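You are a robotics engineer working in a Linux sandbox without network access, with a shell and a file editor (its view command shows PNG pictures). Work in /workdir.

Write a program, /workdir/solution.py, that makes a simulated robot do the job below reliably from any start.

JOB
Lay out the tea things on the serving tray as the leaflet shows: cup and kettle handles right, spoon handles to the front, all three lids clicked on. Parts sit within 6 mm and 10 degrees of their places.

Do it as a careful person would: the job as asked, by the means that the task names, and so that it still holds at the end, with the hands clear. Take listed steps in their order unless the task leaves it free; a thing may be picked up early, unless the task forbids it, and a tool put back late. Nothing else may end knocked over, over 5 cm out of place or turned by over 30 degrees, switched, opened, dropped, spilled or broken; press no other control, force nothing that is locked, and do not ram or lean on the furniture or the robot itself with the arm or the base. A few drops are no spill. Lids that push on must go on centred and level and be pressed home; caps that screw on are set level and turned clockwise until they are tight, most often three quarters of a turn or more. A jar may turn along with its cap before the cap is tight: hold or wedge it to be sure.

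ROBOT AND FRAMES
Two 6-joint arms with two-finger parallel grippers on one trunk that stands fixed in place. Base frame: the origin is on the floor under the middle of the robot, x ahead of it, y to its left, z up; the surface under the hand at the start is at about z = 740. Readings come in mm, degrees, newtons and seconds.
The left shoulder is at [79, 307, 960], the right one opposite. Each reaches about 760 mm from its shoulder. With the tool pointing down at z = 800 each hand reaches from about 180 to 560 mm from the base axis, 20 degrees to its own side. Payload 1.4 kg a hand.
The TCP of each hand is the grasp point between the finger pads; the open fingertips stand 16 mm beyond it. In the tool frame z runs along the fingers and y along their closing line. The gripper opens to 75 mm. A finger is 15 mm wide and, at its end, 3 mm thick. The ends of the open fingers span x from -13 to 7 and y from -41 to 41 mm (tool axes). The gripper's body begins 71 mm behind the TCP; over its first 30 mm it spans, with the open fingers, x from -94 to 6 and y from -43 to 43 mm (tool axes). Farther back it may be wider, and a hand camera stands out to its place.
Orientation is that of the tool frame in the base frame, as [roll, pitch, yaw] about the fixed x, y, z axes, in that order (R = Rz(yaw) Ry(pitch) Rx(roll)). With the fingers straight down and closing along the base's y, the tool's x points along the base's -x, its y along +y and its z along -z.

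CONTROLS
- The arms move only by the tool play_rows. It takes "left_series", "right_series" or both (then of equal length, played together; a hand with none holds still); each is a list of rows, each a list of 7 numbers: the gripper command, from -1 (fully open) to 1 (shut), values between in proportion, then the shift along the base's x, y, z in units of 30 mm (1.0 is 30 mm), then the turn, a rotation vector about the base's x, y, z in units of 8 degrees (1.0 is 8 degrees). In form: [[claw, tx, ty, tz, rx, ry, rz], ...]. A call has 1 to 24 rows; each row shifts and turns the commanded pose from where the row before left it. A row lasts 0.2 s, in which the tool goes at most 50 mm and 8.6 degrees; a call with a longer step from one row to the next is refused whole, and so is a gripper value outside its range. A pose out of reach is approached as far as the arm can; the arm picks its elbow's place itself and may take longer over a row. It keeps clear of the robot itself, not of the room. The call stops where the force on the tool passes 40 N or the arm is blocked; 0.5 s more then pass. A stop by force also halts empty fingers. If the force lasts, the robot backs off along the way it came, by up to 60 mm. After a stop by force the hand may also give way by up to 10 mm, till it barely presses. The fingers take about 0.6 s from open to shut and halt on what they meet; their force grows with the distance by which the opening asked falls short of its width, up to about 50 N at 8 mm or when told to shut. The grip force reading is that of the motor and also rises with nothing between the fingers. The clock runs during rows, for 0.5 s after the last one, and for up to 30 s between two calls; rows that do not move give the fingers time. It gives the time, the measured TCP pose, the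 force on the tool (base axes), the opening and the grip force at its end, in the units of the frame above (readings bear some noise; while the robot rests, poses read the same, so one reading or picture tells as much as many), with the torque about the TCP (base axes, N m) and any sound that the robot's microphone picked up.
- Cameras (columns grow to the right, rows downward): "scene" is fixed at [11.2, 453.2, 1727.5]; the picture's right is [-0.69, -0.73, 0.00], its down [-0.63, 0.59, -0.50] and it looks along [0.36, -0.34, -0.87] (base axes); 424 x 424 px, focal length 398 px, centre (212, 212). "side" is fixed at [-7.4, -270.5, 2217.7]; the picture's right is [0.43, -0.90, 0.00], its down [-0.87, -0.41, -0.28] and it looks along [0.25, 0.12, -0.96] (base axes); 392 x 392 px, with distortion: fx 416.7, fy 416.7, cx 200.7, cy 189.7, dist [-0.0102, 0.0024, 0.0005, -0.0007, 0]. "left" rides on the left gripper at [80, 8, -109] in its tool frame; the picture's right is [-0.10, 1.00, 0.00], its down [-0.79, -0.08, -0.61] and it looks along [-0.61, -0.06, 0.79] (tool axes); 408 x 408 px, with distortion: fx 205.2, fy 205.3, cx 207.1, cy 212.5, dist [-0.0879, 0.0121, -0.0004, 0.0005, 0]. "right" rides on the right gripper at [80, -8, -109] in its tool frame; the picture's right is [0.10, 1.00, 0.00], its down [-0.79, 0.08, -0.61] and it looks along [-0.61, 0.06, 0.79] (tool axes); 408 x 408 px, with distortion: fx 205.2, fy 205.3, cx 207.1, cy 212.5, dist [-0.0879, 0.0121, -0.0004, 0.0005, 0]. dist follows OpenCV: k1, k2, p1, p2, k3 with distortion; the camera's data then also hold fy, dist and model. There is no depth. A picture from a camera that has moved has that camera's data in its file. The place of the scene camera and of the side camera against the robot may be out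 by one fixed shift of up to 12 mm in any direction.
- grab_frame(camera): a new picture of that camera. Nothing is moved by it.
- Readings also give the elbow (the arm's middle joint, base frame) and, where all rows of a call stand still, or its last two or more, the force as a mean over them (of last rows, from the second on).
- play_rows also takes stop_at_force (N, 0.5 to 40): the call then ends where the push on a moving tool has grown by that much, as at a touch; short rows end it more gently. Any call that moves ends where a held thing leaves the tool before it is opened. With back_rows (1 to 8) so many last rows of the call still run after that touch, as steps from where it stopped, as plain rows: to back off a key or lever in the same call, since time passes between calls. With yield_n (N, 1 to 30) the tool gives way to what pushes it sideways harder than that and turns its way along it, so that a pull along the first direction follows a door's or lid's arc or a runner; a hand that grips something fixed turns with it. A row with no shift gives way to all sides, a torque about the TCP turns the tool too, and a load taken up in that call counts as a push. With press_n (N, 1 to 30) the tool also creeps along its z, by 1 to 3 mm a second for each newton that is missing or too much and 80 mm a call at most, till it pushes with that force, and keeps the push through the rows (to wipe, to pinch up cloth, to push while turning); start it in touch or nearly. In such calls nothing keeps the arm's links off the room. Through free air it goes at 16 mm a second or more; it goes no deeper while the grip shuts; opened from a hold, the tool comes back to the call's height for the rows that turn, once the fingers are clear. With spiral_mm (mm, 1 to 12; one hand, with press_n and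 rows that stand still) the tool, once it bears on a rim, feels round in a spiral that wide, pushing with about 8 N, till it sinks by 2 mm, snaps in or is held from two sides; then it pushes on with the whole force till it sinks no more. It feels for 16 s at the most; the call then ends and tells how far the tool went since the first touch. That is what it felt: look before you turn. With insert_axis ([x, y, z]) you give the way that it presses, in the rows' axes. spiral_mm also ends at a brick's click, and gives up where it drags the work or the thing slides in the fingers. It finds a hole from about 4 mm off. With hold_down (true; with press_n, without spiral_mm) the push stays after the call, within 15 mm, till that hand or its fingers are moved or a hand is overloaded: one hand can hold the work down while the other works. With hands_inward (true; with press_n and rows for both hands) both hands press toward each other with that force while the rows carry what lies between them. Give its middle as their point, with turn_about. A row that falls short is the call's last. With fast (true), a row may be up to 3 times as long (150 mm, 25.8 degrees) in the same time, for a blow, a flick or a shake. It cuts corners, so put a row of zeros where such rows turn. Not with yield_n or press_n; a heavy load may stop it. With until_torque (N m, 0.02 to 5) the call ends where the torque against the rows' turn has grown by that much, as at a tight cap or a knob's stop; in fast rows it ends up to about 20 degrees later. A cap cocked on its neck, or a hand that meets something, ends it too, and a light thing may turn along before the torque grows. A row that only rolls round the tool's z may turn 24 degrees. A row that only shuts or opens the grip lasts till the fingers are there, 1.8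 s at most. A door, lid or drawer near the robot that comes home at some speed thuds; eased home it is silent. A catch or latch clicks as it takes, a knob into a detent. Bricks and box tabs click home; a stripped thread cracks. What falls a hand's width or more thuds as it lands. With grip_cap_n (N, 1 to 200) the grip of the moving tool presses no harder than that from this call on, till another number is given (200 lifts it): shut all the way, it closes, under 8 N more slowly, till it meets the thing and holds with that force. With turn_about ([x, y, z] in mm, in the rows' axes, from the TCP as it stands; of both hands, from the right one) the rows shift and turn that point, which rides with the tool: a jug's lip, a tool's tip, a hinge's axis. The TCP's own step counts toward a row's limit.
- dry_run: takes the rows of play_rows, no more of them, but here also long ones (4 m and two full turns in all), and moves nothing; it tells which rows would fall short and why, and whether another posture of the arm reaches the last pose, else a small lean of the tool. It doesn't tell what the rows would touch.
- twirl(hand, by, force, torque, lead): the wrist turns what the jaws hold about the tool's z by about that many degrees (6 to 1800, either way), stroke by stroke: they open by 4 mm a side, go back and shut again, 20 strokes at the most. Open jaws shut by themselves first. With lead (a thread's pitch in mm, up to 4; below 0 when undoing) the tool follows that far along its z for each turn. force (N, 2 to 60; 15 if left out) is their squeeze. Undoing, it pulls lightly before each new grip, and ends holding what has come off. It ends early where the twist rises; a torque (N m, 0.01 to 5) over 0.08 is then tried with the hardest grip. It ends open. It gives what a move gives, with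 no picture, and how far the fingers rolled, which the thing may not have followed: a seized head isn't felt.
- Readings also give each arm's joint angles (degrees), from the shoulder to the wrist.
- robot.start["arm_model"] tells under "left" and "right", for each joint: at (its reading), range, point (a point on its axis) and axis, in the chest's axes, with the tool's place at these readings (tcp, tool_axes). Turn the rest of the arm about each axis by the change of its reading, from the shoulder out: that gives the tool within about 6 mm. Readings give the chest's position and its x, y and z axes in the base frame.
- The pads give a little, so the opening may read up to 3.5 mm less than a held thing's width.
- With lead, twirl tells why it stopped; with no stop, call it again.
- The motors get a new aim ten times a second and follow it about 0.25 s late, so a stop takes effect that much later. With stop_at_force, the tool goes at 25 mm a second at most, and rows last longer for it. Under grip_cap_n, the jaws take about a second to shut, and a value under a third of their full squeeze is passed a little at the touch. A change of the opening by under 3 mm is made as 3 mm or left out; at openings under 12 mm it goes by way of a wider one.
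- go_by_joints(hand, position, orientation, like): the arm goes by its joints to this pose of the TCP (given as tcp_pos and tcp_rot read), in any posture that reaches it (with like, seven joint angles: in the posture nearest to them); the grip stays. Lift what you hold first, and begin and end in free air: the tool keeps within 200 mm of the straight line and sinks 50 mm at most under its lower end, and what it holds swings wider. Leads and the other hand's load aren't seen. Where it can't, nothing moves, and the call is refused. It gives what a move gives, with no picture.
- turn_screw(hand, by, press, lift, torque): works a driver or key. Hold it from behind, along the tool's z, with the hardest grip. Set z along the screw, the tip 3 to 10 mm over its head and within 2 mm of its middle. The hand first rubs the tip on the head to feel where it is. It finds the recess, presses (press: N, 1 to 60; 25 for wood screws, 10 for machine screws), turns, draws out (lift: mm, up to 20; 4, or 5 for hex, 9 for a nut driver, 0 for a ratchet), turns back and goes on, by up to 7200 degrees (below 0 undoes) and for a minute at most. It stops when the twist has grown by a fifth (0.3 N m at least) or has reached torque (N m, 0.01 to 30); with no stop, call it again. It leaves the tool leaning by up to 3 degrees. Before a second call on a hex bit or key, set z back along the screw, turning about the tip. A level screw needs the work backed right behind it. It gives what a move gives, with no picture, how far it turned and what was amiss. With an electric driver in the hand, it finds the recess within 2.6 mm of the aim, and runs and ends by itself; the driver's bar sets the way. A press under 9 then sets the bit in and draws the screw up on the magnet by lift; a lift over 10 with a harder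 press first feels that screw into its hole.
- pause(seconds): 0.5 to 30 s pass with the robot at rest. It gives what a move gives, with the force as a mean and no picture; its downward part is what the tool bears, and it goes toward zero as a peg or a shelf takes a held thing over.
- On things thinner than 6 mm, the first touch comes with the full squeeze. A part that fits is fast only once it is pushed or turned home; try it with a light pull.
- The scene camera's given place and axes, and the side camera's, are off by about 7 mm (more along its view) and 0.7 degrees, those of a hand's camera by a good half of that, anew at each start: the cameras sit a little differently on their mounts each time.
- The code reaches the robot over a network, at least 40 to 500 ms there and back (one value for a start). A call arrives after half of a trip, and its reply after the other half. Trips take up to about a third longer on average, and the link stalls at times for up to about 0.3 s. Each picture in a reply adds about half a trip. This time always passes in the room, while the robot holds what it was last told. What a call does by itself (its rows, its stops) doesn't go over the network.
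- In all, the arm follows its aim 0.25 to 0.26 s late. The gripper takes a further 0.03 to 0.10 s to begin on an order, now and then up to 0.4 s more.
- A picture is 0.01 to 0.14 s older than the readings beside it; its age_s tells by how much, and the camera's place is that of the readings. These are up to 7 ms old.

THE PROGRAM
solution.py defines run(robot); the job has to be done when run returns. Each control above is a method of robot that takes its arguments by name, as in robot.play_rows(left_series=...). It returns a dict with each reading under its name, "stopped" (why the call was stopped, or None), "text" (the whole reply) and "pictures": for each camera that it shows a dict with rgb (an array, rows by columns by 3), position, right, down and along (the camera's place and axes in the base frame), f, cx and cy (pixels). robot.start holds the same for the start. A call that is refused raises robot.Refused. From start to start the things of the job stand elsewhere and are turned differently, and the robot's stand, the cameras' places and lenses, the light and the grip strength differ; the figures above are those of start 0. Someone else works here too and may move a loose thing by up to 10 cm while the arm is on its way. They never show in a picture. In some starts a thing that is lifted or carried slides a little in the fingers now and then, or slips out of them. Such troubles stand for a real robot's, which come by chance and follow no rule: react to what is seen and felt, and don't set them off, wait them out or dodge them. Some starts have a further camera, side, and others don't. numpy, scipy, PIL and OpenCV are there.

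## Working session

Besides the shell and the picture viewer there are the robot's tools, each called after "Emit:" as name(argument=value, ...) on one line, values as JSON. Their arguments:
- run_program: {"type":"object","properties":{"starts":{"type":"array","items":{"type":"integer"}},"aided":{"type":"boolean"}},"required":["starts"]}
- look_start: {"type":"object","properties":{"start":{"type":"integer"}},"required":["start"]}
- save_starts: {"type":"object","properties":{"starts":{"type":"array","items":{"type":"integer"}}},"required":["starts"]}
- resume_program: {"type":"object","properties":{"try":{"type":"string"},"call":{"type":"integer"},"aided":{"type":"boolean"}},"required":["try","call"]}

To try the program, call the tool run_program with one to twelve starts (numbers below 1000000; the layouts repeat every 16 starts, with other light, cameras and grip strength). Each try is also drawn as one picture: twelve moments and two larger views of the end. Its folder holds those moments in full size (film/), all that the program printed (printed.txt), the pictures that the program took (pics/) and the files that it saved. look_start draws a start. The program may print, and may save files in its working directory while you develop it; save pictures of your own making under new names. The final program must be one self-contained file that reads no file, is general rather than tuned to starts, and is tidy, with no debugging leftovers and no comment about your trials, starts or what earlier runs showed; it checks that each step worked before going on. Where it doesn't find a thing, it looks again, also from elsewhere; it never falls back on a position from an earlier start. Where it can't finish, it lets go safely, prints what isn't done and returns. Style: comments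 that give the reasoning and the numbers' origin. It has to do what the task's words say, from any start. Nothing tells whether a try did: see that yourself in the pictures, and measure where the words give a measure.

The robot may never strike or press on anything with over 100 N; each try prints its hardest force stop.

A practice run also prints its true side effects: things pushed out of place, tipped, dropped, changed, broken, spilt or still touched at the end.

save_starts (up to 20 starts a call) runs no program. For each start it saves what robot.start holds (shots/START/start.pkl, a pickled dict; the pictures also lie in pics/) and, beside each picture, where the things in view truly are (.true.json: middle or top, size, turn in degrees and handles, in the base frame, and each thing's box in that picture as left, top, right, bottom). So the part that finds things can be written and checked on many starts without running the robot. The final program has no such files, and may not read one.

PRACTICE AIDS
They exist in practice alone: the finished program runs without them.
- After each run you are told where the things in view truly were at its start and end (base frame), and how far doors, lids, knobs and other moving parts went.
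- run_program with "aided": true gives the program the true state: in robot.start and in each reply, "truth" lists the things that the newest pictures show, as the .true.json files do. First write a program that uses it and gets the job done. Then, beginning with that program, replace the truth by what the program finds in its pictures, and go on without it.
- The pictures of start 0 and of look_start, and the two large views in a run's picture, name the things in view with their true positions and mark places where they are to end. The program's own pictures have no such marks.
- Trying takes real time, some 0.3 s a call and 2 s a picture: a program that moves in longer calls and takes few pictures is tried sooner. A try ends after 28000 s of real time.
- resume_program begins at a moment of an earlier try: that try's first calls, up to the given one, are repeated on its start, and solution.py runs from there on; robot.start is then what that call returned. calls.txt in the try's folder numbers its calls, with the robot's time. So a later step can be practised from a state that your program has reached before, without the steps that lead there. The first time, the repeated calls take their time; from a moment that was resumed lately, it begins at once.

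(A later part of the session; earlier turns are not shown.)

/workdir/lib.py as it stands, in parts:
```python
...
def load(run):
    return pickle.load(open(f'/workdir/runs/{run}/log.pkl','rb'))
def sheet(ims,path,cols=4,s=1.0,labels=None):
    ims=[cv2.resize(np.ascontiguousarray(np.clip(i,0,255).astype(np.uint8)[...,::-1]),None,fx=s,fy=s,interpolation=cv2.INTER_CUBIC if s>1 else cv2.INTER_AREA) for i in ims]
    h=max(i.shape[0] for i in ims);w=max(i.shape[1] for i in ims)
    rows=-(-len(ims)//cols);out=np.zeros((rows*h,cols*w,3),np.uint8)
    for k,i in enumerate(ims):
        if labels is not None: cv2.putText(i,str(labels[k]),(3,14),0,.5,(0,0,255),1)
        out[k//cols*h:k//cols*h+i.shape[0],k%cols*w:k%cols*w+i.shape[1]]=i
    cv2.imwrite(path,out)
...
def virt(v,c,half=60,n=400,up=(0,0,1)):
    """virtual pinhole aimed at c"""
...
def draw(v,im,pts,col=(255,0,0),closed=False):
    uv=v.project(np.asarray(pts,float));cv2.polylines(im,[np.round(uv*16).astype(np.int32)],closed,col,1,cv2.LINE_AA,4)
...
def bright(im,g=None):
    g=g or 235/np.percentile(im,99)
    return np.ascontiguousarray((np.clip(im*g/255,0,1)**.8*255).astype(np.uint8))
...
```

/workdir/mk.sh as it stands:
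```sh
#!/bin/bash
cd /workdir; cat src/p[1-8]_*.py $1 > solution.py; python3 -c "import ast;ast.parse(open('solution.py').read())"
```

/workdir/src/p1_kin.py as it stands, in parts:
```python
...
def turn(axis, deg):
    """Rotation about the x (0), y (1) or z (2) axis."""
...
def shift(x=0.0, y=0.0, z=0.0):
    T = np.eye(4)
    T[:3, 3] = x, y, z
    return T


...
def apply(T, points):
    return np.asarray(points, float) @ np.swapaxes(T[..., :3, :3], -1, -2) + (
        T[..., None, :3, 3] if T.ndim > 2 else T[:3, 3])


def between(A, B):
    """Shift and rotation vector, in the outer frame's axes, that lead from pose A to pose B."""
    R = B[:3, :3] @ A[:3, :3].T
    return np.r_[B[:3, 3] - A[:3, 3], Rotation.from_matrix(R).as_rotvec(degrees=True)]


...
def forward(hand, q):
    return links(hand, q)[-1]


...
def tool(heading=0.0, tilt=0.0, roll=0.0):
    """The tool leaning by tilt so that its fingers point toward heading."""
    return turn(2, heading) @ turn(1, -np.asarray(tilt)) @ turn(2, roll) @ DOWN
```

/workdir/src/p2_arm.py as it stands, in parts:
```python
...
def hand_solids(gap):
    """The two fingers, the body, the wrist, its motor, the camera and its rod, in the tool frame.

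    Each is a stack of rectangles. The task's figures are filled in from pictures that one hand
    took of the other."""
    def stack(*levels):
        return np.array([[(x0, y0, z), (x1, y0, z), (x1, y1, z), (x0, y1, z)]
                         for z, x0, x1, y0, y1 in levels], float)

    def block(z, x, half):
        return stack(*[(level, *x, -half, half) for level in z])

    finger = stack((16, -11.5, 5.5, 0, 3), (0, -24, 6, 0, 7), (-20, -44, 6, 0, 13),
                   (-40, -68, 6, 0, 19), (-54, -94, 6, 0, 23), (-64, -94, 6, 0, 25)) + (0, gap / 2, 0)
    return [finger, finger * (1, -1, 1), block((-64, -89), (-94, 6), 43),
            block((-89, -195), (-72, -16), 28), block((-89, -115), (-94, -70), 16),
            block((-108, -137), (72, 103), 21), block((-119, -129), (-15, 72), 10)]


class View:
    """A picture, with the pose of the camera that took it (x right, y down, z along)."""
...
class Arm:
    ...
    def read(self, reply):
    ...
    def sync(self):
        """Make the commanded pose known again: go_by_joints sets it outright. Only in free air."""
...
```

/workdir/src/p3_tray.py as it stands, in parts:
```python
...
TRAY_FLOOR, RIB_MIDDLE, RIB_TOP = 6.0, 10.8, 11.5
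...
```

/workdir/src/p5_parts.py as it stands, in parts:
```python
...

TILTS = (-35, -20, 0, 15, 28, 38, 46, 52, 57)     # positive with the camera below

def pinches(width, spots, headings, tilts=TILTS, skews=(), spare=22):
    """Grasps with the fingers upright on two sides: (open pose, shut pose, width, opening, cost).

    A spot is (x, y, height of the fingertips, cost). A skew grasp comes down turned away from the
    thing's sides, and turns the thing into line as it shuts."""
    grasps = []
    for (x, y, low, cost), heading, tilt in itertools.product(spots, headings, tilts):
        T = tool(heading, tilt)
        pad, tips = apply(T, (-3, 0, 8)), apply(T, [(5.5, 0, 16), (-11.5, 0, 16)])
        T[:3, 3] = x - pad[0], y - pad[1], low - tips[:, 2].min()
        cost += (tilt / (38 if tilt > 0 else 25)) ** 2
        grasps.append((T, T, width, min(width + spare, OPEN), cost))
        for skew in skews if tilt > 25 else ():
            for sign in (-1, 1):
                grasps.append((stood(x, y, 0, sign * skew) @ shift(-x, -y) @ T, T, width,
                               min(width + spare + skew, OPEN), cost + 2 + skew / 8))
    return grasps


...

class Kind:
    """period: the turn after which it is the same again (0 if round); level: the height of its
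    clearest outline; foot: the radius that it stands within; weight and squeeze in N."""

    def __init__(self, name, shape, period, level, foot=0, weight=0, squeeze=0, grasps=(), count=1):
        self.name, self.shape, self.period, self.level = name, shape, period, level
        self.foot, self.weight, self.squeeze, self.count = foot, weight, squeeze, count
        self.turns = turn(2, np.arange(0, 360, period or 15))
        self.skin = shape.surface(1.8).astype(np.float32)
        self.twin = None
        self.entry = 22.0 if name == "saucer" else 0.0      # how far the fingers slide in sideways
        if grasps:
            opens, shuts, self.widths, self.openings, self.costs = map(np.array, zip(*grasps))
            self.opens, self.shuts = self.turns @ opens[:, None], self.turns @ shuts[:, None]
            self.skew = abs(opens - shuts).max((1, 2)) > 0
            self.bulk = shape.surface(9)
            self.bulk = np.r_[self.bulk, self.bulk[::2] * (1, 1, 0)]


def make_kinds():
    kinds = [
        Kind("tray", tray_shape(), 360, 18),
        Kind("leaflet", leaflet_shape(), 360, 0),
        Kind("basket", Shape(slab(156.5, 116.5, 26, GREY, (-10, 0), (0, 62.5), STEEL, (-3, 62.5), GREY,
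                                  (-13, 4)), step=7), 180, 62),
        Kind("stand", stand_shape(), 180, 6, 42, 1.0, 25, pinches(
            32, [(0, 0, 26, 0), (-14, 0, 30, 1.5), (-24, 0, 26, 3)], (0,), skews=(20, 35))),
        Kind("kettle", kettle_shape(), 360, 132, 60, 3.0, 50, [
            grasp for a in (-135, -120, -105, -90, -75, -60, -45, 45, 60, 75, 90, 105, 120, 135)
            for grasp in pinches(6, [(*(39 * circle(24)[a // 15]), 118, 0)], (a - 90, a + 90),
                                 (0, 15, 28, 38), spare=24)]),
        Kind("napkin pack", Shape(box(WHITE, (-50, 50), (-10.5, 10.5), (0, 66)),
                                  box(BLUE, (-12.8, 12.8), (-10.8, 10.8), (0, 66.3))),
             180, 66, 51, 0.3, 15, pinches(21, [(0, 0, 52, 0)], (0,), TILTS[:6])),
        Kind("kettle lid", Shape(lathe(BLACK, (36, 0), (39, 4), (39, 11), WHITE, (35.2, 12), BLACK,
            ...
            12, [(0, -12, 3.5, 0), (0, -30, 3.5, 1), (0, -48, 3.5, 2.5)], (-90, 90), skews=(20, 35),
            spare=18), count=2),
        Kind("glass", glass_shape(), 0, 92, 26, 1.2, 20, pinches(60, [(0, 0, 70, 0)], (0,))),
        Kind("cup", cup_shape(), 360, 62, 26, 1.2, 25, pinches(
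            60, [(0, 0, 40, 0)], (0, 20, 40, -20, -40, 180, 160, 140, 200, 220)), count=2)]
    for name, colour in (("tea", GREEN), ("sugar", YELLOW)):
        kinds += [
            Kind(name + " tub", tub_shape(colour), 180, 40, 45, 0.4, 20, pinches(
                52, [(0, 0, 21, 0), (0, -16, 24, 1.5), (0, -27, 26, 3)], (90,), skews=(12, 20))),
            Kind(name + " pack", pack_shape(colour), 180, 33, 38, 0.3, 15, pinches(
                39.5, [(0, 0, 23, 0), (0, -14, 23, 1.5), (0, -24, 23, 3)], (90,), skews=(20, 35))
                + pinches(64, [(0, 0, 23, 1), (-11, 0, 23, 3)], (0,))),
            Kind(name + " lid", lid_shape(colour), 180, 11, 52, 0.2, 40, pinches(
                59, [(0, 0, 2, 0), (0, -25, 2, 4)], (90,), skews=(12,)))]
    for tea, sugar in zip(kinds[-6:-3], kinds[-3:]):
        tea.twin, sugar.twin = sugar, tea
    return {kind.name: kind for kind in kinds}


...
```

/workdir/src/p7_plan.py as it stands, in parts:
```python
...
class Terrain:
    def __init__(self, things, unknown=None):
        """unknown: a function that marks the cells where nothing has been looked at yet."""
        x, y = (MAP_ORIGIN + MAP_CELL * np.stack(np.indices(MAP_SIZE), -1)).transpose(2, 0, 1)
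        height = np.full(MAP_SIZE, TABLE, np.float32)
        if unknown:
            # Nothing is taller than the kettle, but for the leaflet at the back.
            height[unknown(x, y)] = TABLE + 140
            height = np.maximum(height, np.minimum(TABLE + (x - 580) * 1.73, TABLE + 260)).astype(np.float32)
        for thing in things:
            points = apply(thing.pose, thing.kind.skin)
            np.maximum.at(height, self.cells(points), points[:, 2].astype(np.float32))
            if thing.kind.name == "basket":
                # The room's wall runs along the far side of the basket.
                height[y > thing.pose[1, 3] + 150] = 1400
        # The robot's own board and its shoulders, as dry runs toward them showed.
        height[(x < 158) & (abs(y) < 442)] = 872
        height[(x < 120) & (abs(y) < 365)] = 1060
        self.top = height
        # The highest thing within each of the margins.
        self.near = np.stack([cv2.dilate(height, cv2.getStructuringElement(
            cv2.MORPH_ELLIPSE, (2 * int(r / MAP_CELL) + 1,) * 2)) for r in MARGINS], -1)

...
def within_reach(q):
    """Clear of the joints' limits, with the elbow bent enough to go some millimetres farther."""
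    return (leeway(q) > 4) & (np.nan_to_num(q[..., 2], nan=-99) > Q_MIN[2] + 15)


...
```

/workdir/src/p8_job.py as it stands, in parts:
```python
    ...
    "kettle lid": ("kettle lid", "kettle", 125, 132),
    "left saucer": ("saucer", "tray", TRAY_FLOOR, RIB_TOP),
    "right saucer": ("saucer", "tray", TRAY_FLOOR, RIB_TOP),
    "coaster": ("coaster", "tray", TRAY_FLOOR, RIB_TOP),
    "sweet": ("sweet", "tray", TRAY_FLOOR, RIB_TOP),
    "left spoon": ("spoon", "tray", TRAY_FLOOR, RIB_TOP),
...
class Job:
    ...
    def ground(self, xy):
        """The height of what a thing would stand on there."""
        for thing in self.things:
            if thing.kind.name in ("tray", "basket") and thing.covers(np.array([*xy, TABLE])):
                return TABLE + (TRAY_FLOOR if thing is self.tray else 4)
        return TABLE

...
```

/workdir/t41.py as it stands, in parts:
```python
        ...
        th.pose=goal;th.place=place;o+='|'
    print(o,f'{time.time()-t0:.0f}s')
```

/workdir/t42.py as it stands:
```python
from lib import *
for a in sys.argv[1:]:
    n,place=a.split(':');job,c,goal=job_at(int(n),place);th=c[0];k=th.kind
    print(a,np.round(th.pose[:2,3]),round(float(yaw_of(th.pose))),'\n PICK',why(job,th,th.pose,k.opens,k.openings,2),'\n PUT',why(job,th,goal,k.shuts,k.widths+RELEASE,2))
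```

```bash
cd /workdir && export OMP_NUM_THREADS=1; python3 t42.py "0:sugar lid" "0:right saucer" "3:tea pack" "7:sugar" "10:sugar" "11:tea" "12:stand" 2>&1 | cut -c1-170
```

```text
0:sugar lid [ 568. -536.] 94 
 PICK r: reach 31/31/76
    f6 tilt 28 at [562, -538, 759] room 1.5 hand 1.5 pt [6, -3, 16] w [576, -576, 742] q [-29, 66, -36, -50, -19, -41]
    f9 tilt 38 at [561, -539, 758] room 1.5 hand 1.5 pt [6, -3, 16] w [578, -576, 742] q [-31, 60, -20, -67, -26, -40]
  l: reach 0/0/76 best q [nan, nan, nan, nan, nan, nan] tilt -35 at [566, -537, 762] 
 PUT r: reach 34/34/76
    f35 tilt 57 at [374, 30, 794] room 4.0 hand 4.0 pt [6, 0, 0] w [371, 64, 789] q [58, 37, 26, -99, 46, 44]
    f36 tilt 57 at [374, 30, 794] room 4.0 hand 4.0 pt [6, 0, 0] w [371, 64, 789] q [58, 37, 26, -99, 46, 44]
  l: reach 34/34/76
    f35 tilt 57 at [374, 30, 794] room 4.0 hand 4.0 pt [6, 0, 0] w [371, 64, 789] q [-53, 29, 43, -116, -39, -34]
    f36 tilt 57 at [374, 30, 794] room 4.0 hand 4.0 pt [6, 0, 0] w [371, 64, 789] q [-53, 29, 43, -116, -39, -34]
0:right saucer [ 243. -498.] 0 
 PICK r: reach 84/60/240
    f8 tilt 38 at [252, -453, 761] room 0.7 hand 0.7 pt [6, 3, 16] w [246, -452, 741] q [-15, 31, 45, -73, 38, 1]
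    f8 tilt 38 at [263, -457, 761] room 0.7 hand 0.7 pt [6, 3, 16] w [258, -455, 741] q [-18, 37, 32, -58, 37, 16]
  l: reach 0/0/240 best q [nan, nan, nan, nan, nan, nan] tilt 62 at [189, -501, 759] 
 PUT r: reach 70/66/240
    f9 tilt 38 at [282, 1, 767] room -16.7 hand -11.9 pt [-27, -28, -142] w [389, -32, 862] q [40, 57, -12, -30, -36, -23]
    f9 tilt 38 at [240, -18, 767] room -37.1 hand -37.1 pt [82, -21, -108] w [156, -100, 839] q [38, 29, 50, -104, -29, 47]
  l: reach 72/64/240
    f8 tilt 38 at [265, 68, 767] room -1.6 hand -1.5 pt [-94, 43, -64] w [383, 82, 791] q [-29, 38, 27, -64, 40, 4]
    f8 tilt 38 at [254, 72, 767] room -1.6 hand -1.5 pt [-94, 43, -64] w [365, 116, 791] q [-28, 31, 42, -82, 39, -13]
3:tea pack [ 791. -348.] 6 
 PICK r: reach 0/0/210 best q [nan, nan, nan, nan, nan, nan] tilt -35 at [791, -346, 783]
  l: reach 0/0/210 best q [nan, nan, nan, nan, nan, nan] tilt -35 at [791, -346, 783] 
 PUT r: reach 90/90/210
    f9 tilt 38 at [394, 110, 787] room -14.8 hand -14.9 pt [6, 3, 16] w [399, 137, 772] q [57, 52, -14, -59, 30, 51]
    f10 tilt 38 at [394, 110, 787] room -14.8 hand -14.9 pt [6, 3, 16] w [399, 137, 772] q [57, 52, -14, -59, 30, 51]
  l: reach 106/104/210
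    f9 tilt 38 at [394, 110, 787] room -14.9 hand -14.9 pt [6, 3, 16] w [399, 137, 772] q [-36, 23, 40, -94, -20, -29]
    f12 tilt 38 at [394, 110, 787] room -14.9 hand -14.9 pt [6, 3, 16] w [399, 137, 772] q [-36, 23, 40, -94, -20, -29]
7:sugar [ 812. -213.] 103 
 PICK r: reach 0/0/174 best q [nan, nan, nan, nan, nan, nan] tilt -35 at [810, -213, 781]
  l: reach 0/0/174 best q [nan, nan, nan, nan, nan, nan] tilt -35 at [810, -213, 781] 
 PUT r: reach 80/80/174
    f70 tilt 38 at [415, 17, 788] room 10.9 hand 10.9 pt [1, 8, -5] w [412, 56, 791] q [48, 40, 10, -77, 28, 42]
    f69 tilt 38 at [415, 17, 788] room 10.9 hand 10.9 pt [1, 8, -5] w [412, 56, 791] q [48, 40, 10, -77, 28, 42]
  l: reach 81/81/174
    f69 tilt 38 at [415, 17, 788] room 10.9 hand 10.9 pt [1, 8, -5] w [412, 56, 791] q [-45, 36, 17, -82, -25, -36]
    f68 tilt 38 at [415, 17, 788] room 10.9 hand 10.9 pt [1, 8, -5] w [412, 56, 791] q [-45, 36, 17, -82, -25, -36]
10:sugar [ 732. -264.] 75 
 PICK r: reach 44/43/174
    f23 tilt 52 at [724, -265, 775] room -0.2 hand -0.2 pt [-94, 25, -64] w [726, -202, 889] q [3, 69, -33, -91, -1, -2]
    f28 tilt 57 at [724, -265, 774] room -0.2 hand -0.2 pt [-94, 25, -64] w [716, -203, 888] q [3, 67, -24, -103, -1, -2]
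  l: reach 0/0/174 best q [nan, nan, nan, nan, nan, nan] tilt -35 at [730, -263, 781] 
 PUT r: reach 82/81/174
    f69 tilt 38 at [360, -15, 788] room 10.9 hand 10.9 pt [1, 8, -5] w [353, 24, 791] q [51, 29, 29, -89, 28, 39]
    f68 tilt 38 at [360, -15, 788] room 10.9 hand 10.9 pt [1, 8, -5] w [353, 24, 791] q [51, 29, 29, -89, 28, 39]
  l: reach 81/81/174
    f69 tilt 38 at [360, -15, 788] room 10.9 hand 10.9 pt [1, 8, -5] w [353, 24, 791] q [-53, 36, 16, -75, -29, -52]
    f68 tilt 38 at [360, -15, 788] room 10.9 hand 10.9 pt [1, 8, -5] w [353, 24, 791] q [-53, 36, 16, -75, -29, -52]
11:tea [ 698. -365.] 177 
 PICK r: reach 0/0/174 best q [nan, nan, nan, nan, nan, nan] tilt -35 at [698, -367, 781]
  l: reach 0/0/174 best q [nan, nan, nan, nan, nan, nan] tilt -35 at [698, -367, 781] 
 PUT r: reach 77/77/174
    f73 tilt 46 at [384, 105, 787] room 16.0 hand 16.0 pt [-9, 7, 0] w [391, 142, 794] q [59, 50, -6, -71, 38, 54]
    f72 tilt 46 at [384, 105, 787] room 16.0 hand 16.0 pt [-9, 7, 0] w [391, 142, 794] q [59, 50, -6, -71, 38, 54]
  l: reach 84/83/174
    f72 tilt 46 at [384, 105, 787] room 16.0 hand 16.0 pt [-9, 7, 0] w [391, 142, 794] q [-41, 21, 49, -113, -28, -30]
    f73 tilt 46 at [384, 105, 787] room 16.0 hand 16.0 pt [-9, 7, 0] w [391, 142, 794] q [-41, 21, 49, -113, -28, -30]
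12:stand [ 710. -459.] 68 
 PICK r: reach 0/0/174 best q [nan, nan, nan, nan, nan, nan] tilt -35 at [711, -457, 786]
  l: reach 0/0/174 best q [nan, nan, nan, nan, nan, nan] tilt -35 at [711, -457, 786] 
 PUT r: reach 0/0/174 best q [nan, nan, nan, nan, nan, nan] tilt -35 at [442, 293, 792]
  l: reach 114/114/174
    f0 tilt -35 at [442, 293, 792] room 17.0 hand 19.5 pt [-72, -28, -195] w [429, 120, 910] q [-19, 54, -6, -30, -32, 60]
    f1 tilt -20 at [441, 295, 791] room 17.0 hand 19.5 pt [-72, -28, -195] w [426, 159, 950] q [-15, 45, 2, -39, -20, 68]
```

```bash
cd /workdir && python3 - <<'E'
from lib import *
s=pickle.load(open('shots/0/start.pkl','rb'));ims=[]
for c in ('scene','side'):
    p=s['pictures'][c];T=shift(*p['position']);T[:3,:3]=np.c_[p['right'],p['down'],p['along']];v=View(p,T)
    w=virt(v,(120,0,850),420,760,up=(1,0,0));im=bright(w.rgb,2.6)
    draw(w,im,[(158,442,872),(158,-442,872),(0,-442,872),(0,442,872)],closed=True);ims.append(im)
sheet(ims,'v/a.png',2)
E
grep -n "dry_run" ex*.py | cut -c1-260
```

```text
ex4.py:18:        txt.append(robot.dry_run(right_series=rows)['text'])
ex4.py:22:        r=robot.dry_run(right_series=[[-1,*d.tolist()]]+[[-1,-10/30,0,0,0,0,0]]*14);txt.append((z,y,r['text']))
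```

View /workdir/v/a.png

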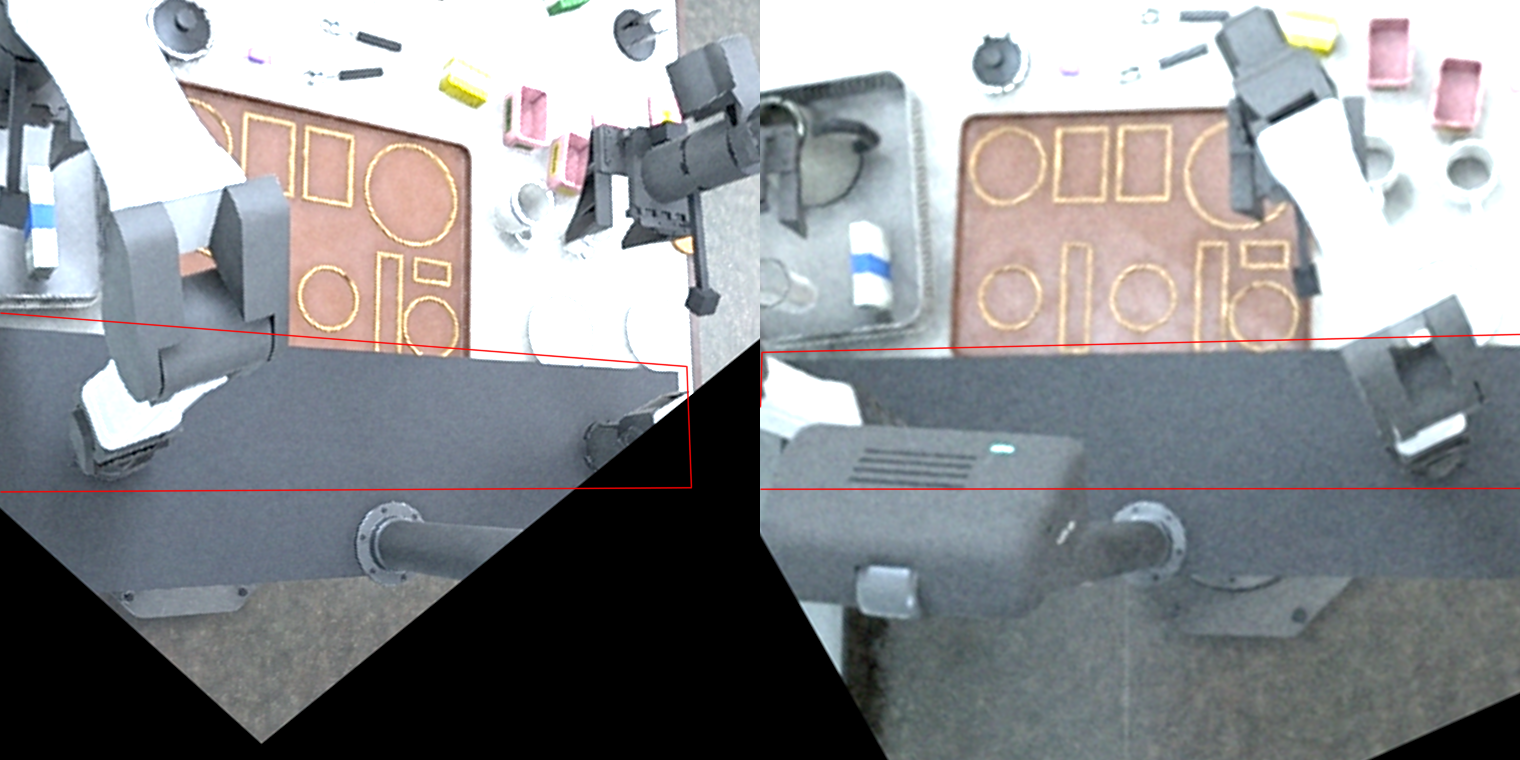

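```bash
cd /workdir && cat > ex7.py <<'E'

def run(robot):
    arm=Arm(robot,'right');arm.sync()
    A=forward('right',arm.aim)
    def probe(name,T,n=22,d=5):
        via=shift(z=120)@T
        rows=[[-1,*(between(A,via)/(30,30,30,8,8,8)).tolist()],[-1,0,0,-4,0,0,0]]+[[-1,-d/30,0,0,0,0,0]]*n
        r=robot.dry_run(right_series=rows);txt=r['text']
        import re
        print(name,'cam',np.round(apply(T,(87,0,-122))).tolist(),txt[:150].replace('\n',' '))
    for z in (700,720,740,760,780,800,830):
        probe(f'down z{z}',shift(310,-60,z)@tool(0,0))
    for t in (38,50,60):
        for h in (70,90):
            T=shift(310,-15,765)@tool(h,t,-90)
            if apply(T,(87,0,-122))[0]>310: T=shift(310,-15,765)@tool(h,t,90)
            probe(f'side t{t} h{h}',T)
E
./mk.sh ex7.py
```

```text
(no output)
```

Emit:
run_program(starts=[0], aided=true)

```text
start 0: the program ran to its end; ended at 2 s after 14 calls; force stops 0; side effects: none; picture: runs/014_start0/film.png
truly, at the start (base frame, mm): serving tray middle [318.0, 43.0, 749.0], turned -92.0 degrees; small guest kettle middle [434.0, 428.0, 810.0], turned -85.0 degrees; small fluted glass middle [259.0, 469.0, 790.0], turned -85.0 degrees; banded napkin pack middle [284.0, 360.0, 777.0], turned 5.0 degrees; rimmed cork coaster middle [397.0, -573.0, 746.0], turned -120.0 degrees; round napkin stand middle [696.0, -489.0, 768.0], turned -65.0 degrees; blue-rimmed saucer middle [222.0, -326.0, 748.0], turned -87.0 degrees; blue-banded cup middle [371.0, -247.0, 771.0], turned -170.0 degrees; black-handled spoon middle [530.0, 4.0, 745.0], turned 16.0 degrees; blue-rimmed saucer middle [237.0, -500.0, 748.0], turned -70.0 degrees; blue-banded cup middle [355.0, -354.0, 771.0], turned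 -172.0 degrees; black-handled spoon middle [587.0, -22.0, 745.0], turned -3.0 degrees; pink tea tub middle [516.0, -266.0, 760.0], turned -93.0 degrees; tea bag pack middle [719.0, -348.0, 757.0], turned 26.0 degrees; pink sugar tub middle [463.0, -342.0, 760.0], turned -100.0 degrees; sugar sachet pack middle [551.0, -172.0, 757.0], turned 165.0 degrees
truly, at the end (base frame, mm): serving tray middle [318.0, 43.0, 749.0], turned -92.0 degrees; small guest kettle middle [434.0, 428.0, 810.0], turned -85.0 degrees; small fluted glass middle [259.0, 469.0, 790.0], turned -85.0 degrees; banded napkin pack middle [284.0, 360.0, 777.0], turned 5.0 degrees; rimmed cork coaster middle [397.0, -573.0, 746.0], turned -120.0 degrees; round napkin stand middle [696.0, -489.0, 768.0], turned -65.0 degrees; blue-rimmed saucer middle [222.0, -326.0, 748.0], turned -87.0 degrees; blue-banded cup middle [371.0, -247.0, 771.0], turned -170.0 degrees; black-handled spoon middle [530.0, 4.0, 745.0], turned 16.0 degrees; blue-rimmed saucer middle [237.0, -500.0, 748.0], turned -70.0 degrees; blue-banded cup middle [355.0, -354.0, 771.0], turned -172.0 degrees; black-handled spoon middle [587.0, -22.0, 745.0], turned -3.0 degrees; pink tea tub middle [516.0, -266.0, 760.0], turned -93.0 degrees; tea bag pack middle [719.0, -348.0, 757.0], turned 26.0 degrees; pink sugar tub middle [463.0, -342.0, 760.0], turned -100.0 degrees; sugar sachet pack middle [551.0, -172.0, 757.0], turned 165.0 degrees
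down z700 cam [223.0, -60.0, 822.0] right hand would fall short: row 12, 13, 14, 15, 16, 17, 18, 19, 20, 21, 22, 23, 24 (row 12: the arm would meet the robot's body; short by 7.0 mm and 
down z720 cam [223.0, -60.0, 842.0] right hand would fall short: row 12, 13, 14, 15, 16, 17, 18, 19, 20, 21, 22, 23, 24 (row 12: the arm would meet the robot's body; short by 7.0 mm and 
down z740 cam [223.0, -60.0, 862.0] right hand would fall short: row 13, 14, 15, 16, 17, 18, 19, 20, 21, 22, 23, 24 (row 13: the arm would meet the robot's body; short by 7.0 mm and 0.0 
down z760 cam [223.0, -60.0, 882.0] every row is in reach
down z780 cam [223.0, -60.0, 902.0] every row is in reach
down z800 cam [223.0, -60.0, 922.0] every row is in reach
down z830 cam [223.0, -60.0, 952.0] every row is in reach
side t38 h70 cam [203.0, -56.0, 861.0] right hand would fall short: row 7, 8, 9, 10, 11, 12, 13, 14, 15, 16, 17, 18, 19, 20, 21, 22, 23, 24 (row 7: the arm would meet the robot's body; shor
side t38 h90 cam [223.0, -90.0, 861.0] right hand would fall short: row 12, 13, 14, 15, 16, 17, 18, 19, 20, 21, 22, 23, 24 (row 12: the arm would meet the robot's body; short by 5.0 mm and 
side t50 h70 cam [196.0, -73.0, 843.0] right hand would fall short: row 6, 7, 8, 9, 10, 11, 12, 13, 14, 15, 16, 17, 18, 19, 20, 21, 22, 23, 24 (row 6: the arm would meet the robot's body; s
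side t50 h90 cam [223.0, -108.0, 843.0] right hand would fall short: row 12, 13, 14, 15, 16, 17, 18, 19, 20, 21, 22, 23, 24 (row 12: the arm would meet the robot's body; short by 6.0 mm and 
side t60 h70 cam [192.0, -85.0, 826.0] right hand would fall short: row 6, 7, 8, 9, 10, 11, 12, 13, 14, 15, 16, 17, 18, 19, 20, 21, 22, 23, 24 (row 6: the arm would meet the robot's body; s
side t60 h90 cam [223.0, -121.0, 826.0] right hand would fall short: row 12, 13, 14, 15, 16, 17, 18, 19, 20, 21, 22, 23, 24 (row 12: the arm would meet the robot's body; short by 7.0 mm and
```

```bash
cd /workdir && python3 - <<'E'
s=open('src/p2_arm.py').read()
s=s.replace("""            block((-108, -137), (72, 103), 21), block((-119, -129), (-15, 72), 10)]""","""            stack((-107, 88, 90, -21, 21), (-122, 72, 103, -21, 21), (-137, 85, 87, -21, 21)),
            block((-119, -129), (-15, 72), 10)]""")
open('src/p2_arm.py','w').write(s)
s=open('src/p7_plan.py').read()
s=s.replace("height[(x < 158) & (abs(y) < 442)] = 872","height[(x < 160) & (abs(y) < 445)] = 864")
s=s.replace("Q_MIN[2] + 15)","Q_MIN[2] + 10)")
open('src/p7_plan.py','w').write(s)
s=open('src/p5_parts.py').read()
s=s.replace("TILTS = (-35, -20, 0, 15, 28, 38, 46, 52, 57) ","TILTS = (-35, -20, 0, 15, 28, 38, 46, 52, 57, 60, 62.5) ")
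a=s.index('    grasps = []\n    for tilt, roll in');b=s.index('class Kind')
s=s[:a]+'''    grasps = []
    for tilt, roll, slant in itertools.product((62, 56, 50, 44, 38, 30), (90, -90), (0, -20, 20, -35, 35)):
        T = tool(0, tilt, roll)
        up, down = T[:3, 1] * np.sign(T[2, 1]), T[:3, 2].copy()
        T = T @ turn(1, slant)
        # The lower finger passes 2.5 mm under the rim's edge, and stops 1.5 mm above the ground.
        depth = (12.5 - 5.5 * up[2]) / -down[2] - 8.5 * abs(np.sin(np.radians(slant)))
        T[:3, 3] = (-58, 0, 14) + (18 / 2 - 2.5) * up + depth * down - apply(T, (-3, 0, 16))
        grasps.append((T, T, 3.5, 18, ((62 - tilt) / 10) ** 2 + abs(slant) / 15))
    return grasps


'''+s[b:]
s=s.replace("59, [(0, 0, 2, 0), (0, -25, 2, 4)], (90,), skews=(12,))","59, [(0, 0, 2, 0), (0, 10, 2, 1), (0, 20, 2, 2), (0, -25, 2, 4)], (90,), skews=(12,))")
s=s.replace("""52, [(0, 0, 21, 0), (0, -16, 24, 1.5), (0, -27, 26, 3)], (90,), skews=(12, 20))),""","""52, [(0, 0, 21, 0), (0, -16, 24, 1.5), (0, -29, 29, 3)], (90,), skews=(12, 20))
                + pinches(3, [(0, 38.6, 27, 4)], (0, 180), TILTS[2:8], skews=(20,), spare=18)),""")
s=s.replace("(-24, 0, 26, 3)], (0,), skews=(20, 35))","(-24, 0, 26, 3)], (0,), skews=(20, 35, 50))")
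open('src/p5_parts.py','w').write(s)
s=open('src/p8_job.py').read()
s=s.replace('''    "left saucer": ("saucer", "tray", TRAY_FLOOR, RIB_TOP),
    "right saucer": ("saucer", "tray", TRAY_FLOOR, RIB_TOP),
''','''    "right saucer": ("saucer", "tray", TRAY_FLOOR, RIB_TOP),
    "left saucer": ("saucer", "tray", TRAY_FLOOR, RIB_TOP),
''')
open('src/p8_job.py','w').write(s)
s=open('t41.py').read()
s=s.replace("print(o,","print('|'.join(p for p in o.split('|') if 'saucer' in p or '!!' in p or 's lid' in p or 'stand' in p or 'MISS' in p),")
open('t41.py','w').write(s)
E
export OMP_NUM_THREADS=1; (python3 t41.py 0 1 2 3 4 5 6 7 > v/o1.txt 2>&1 &  python3 t41.py 8 9 10 11 12 13 14 15 > v/o2.txt 2>&1; wait); cat v/o1.txt v/o2.txt
```

```text
0: stand 9r52s|s lid 8r28>[374,-476]r0|Rsaucer 13r56>[614,-212]l47|Lsaucer 7r58 14s
1: stand 12r52s|s lid 5r15|Rsaucer 12r56>[602,-184]l47|Lsaucer 8r58 12s
2: stand 6r46|s lid 9r28>[362,193]l0|Rsaucer 5l53|Lsaucer 3r50 6s
3: stand 3r46|s lid 8r15>[482,-282]r0|Rsaucer 12l50|Lsaucer 7r47 11s
4: stand 3r46|s lid 9r52|Rsaucer 10l50|Lsaucer 4r50|sweet NONE!! 9s
5: stand 9r52s|s lid 4r0|Rsaucer 13r50>[566,171]l47|Lsaucer 12r30 12s
6: stand 10r63|s lid 9r52|Rsaucer 3r56|Lsaucer 4r50 6s
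7: stand 9r60|s lid 6r15|Rsaucer 6l53|Lsaucer 3r50 6s
8: stand 15r60s|s lid 6r15|Rsaucer 9l54|Lsaucer 6r47 10s
9: stand 5r57|s lid 13r15>[518,-496]r52|Rsaucer 5l44|Lsaucer 3r50 9s
10: stand 4r52|s lid 7r15>[458,-347]r0|Rsaucer 12l50|Lsaucer 7r47 11s
11: stand 11r46s|s lid 9r52|Rsaucer 13r-36|Lsaucer 5r56 8s
12: stand 17r52s>[458,2]l0|tea MISSING|s lid 9r28>[350,-142]l0|Rsaucer 3l56|Lsaucer 3r50|sweet NONE!! 7s
13: stand 4r52|s lid 13r15>[566,-340]r52|Rsaucer 7l47|Lsaucer 5r56 8s
14: stand 2r38|s lid 3r0|Rsaucer 12l50|Lsaucer 7r47 8s
15: stand 11r57s|s lid 5r15|Rsaucer 8l47|Lsaucer 7r47 10s
```

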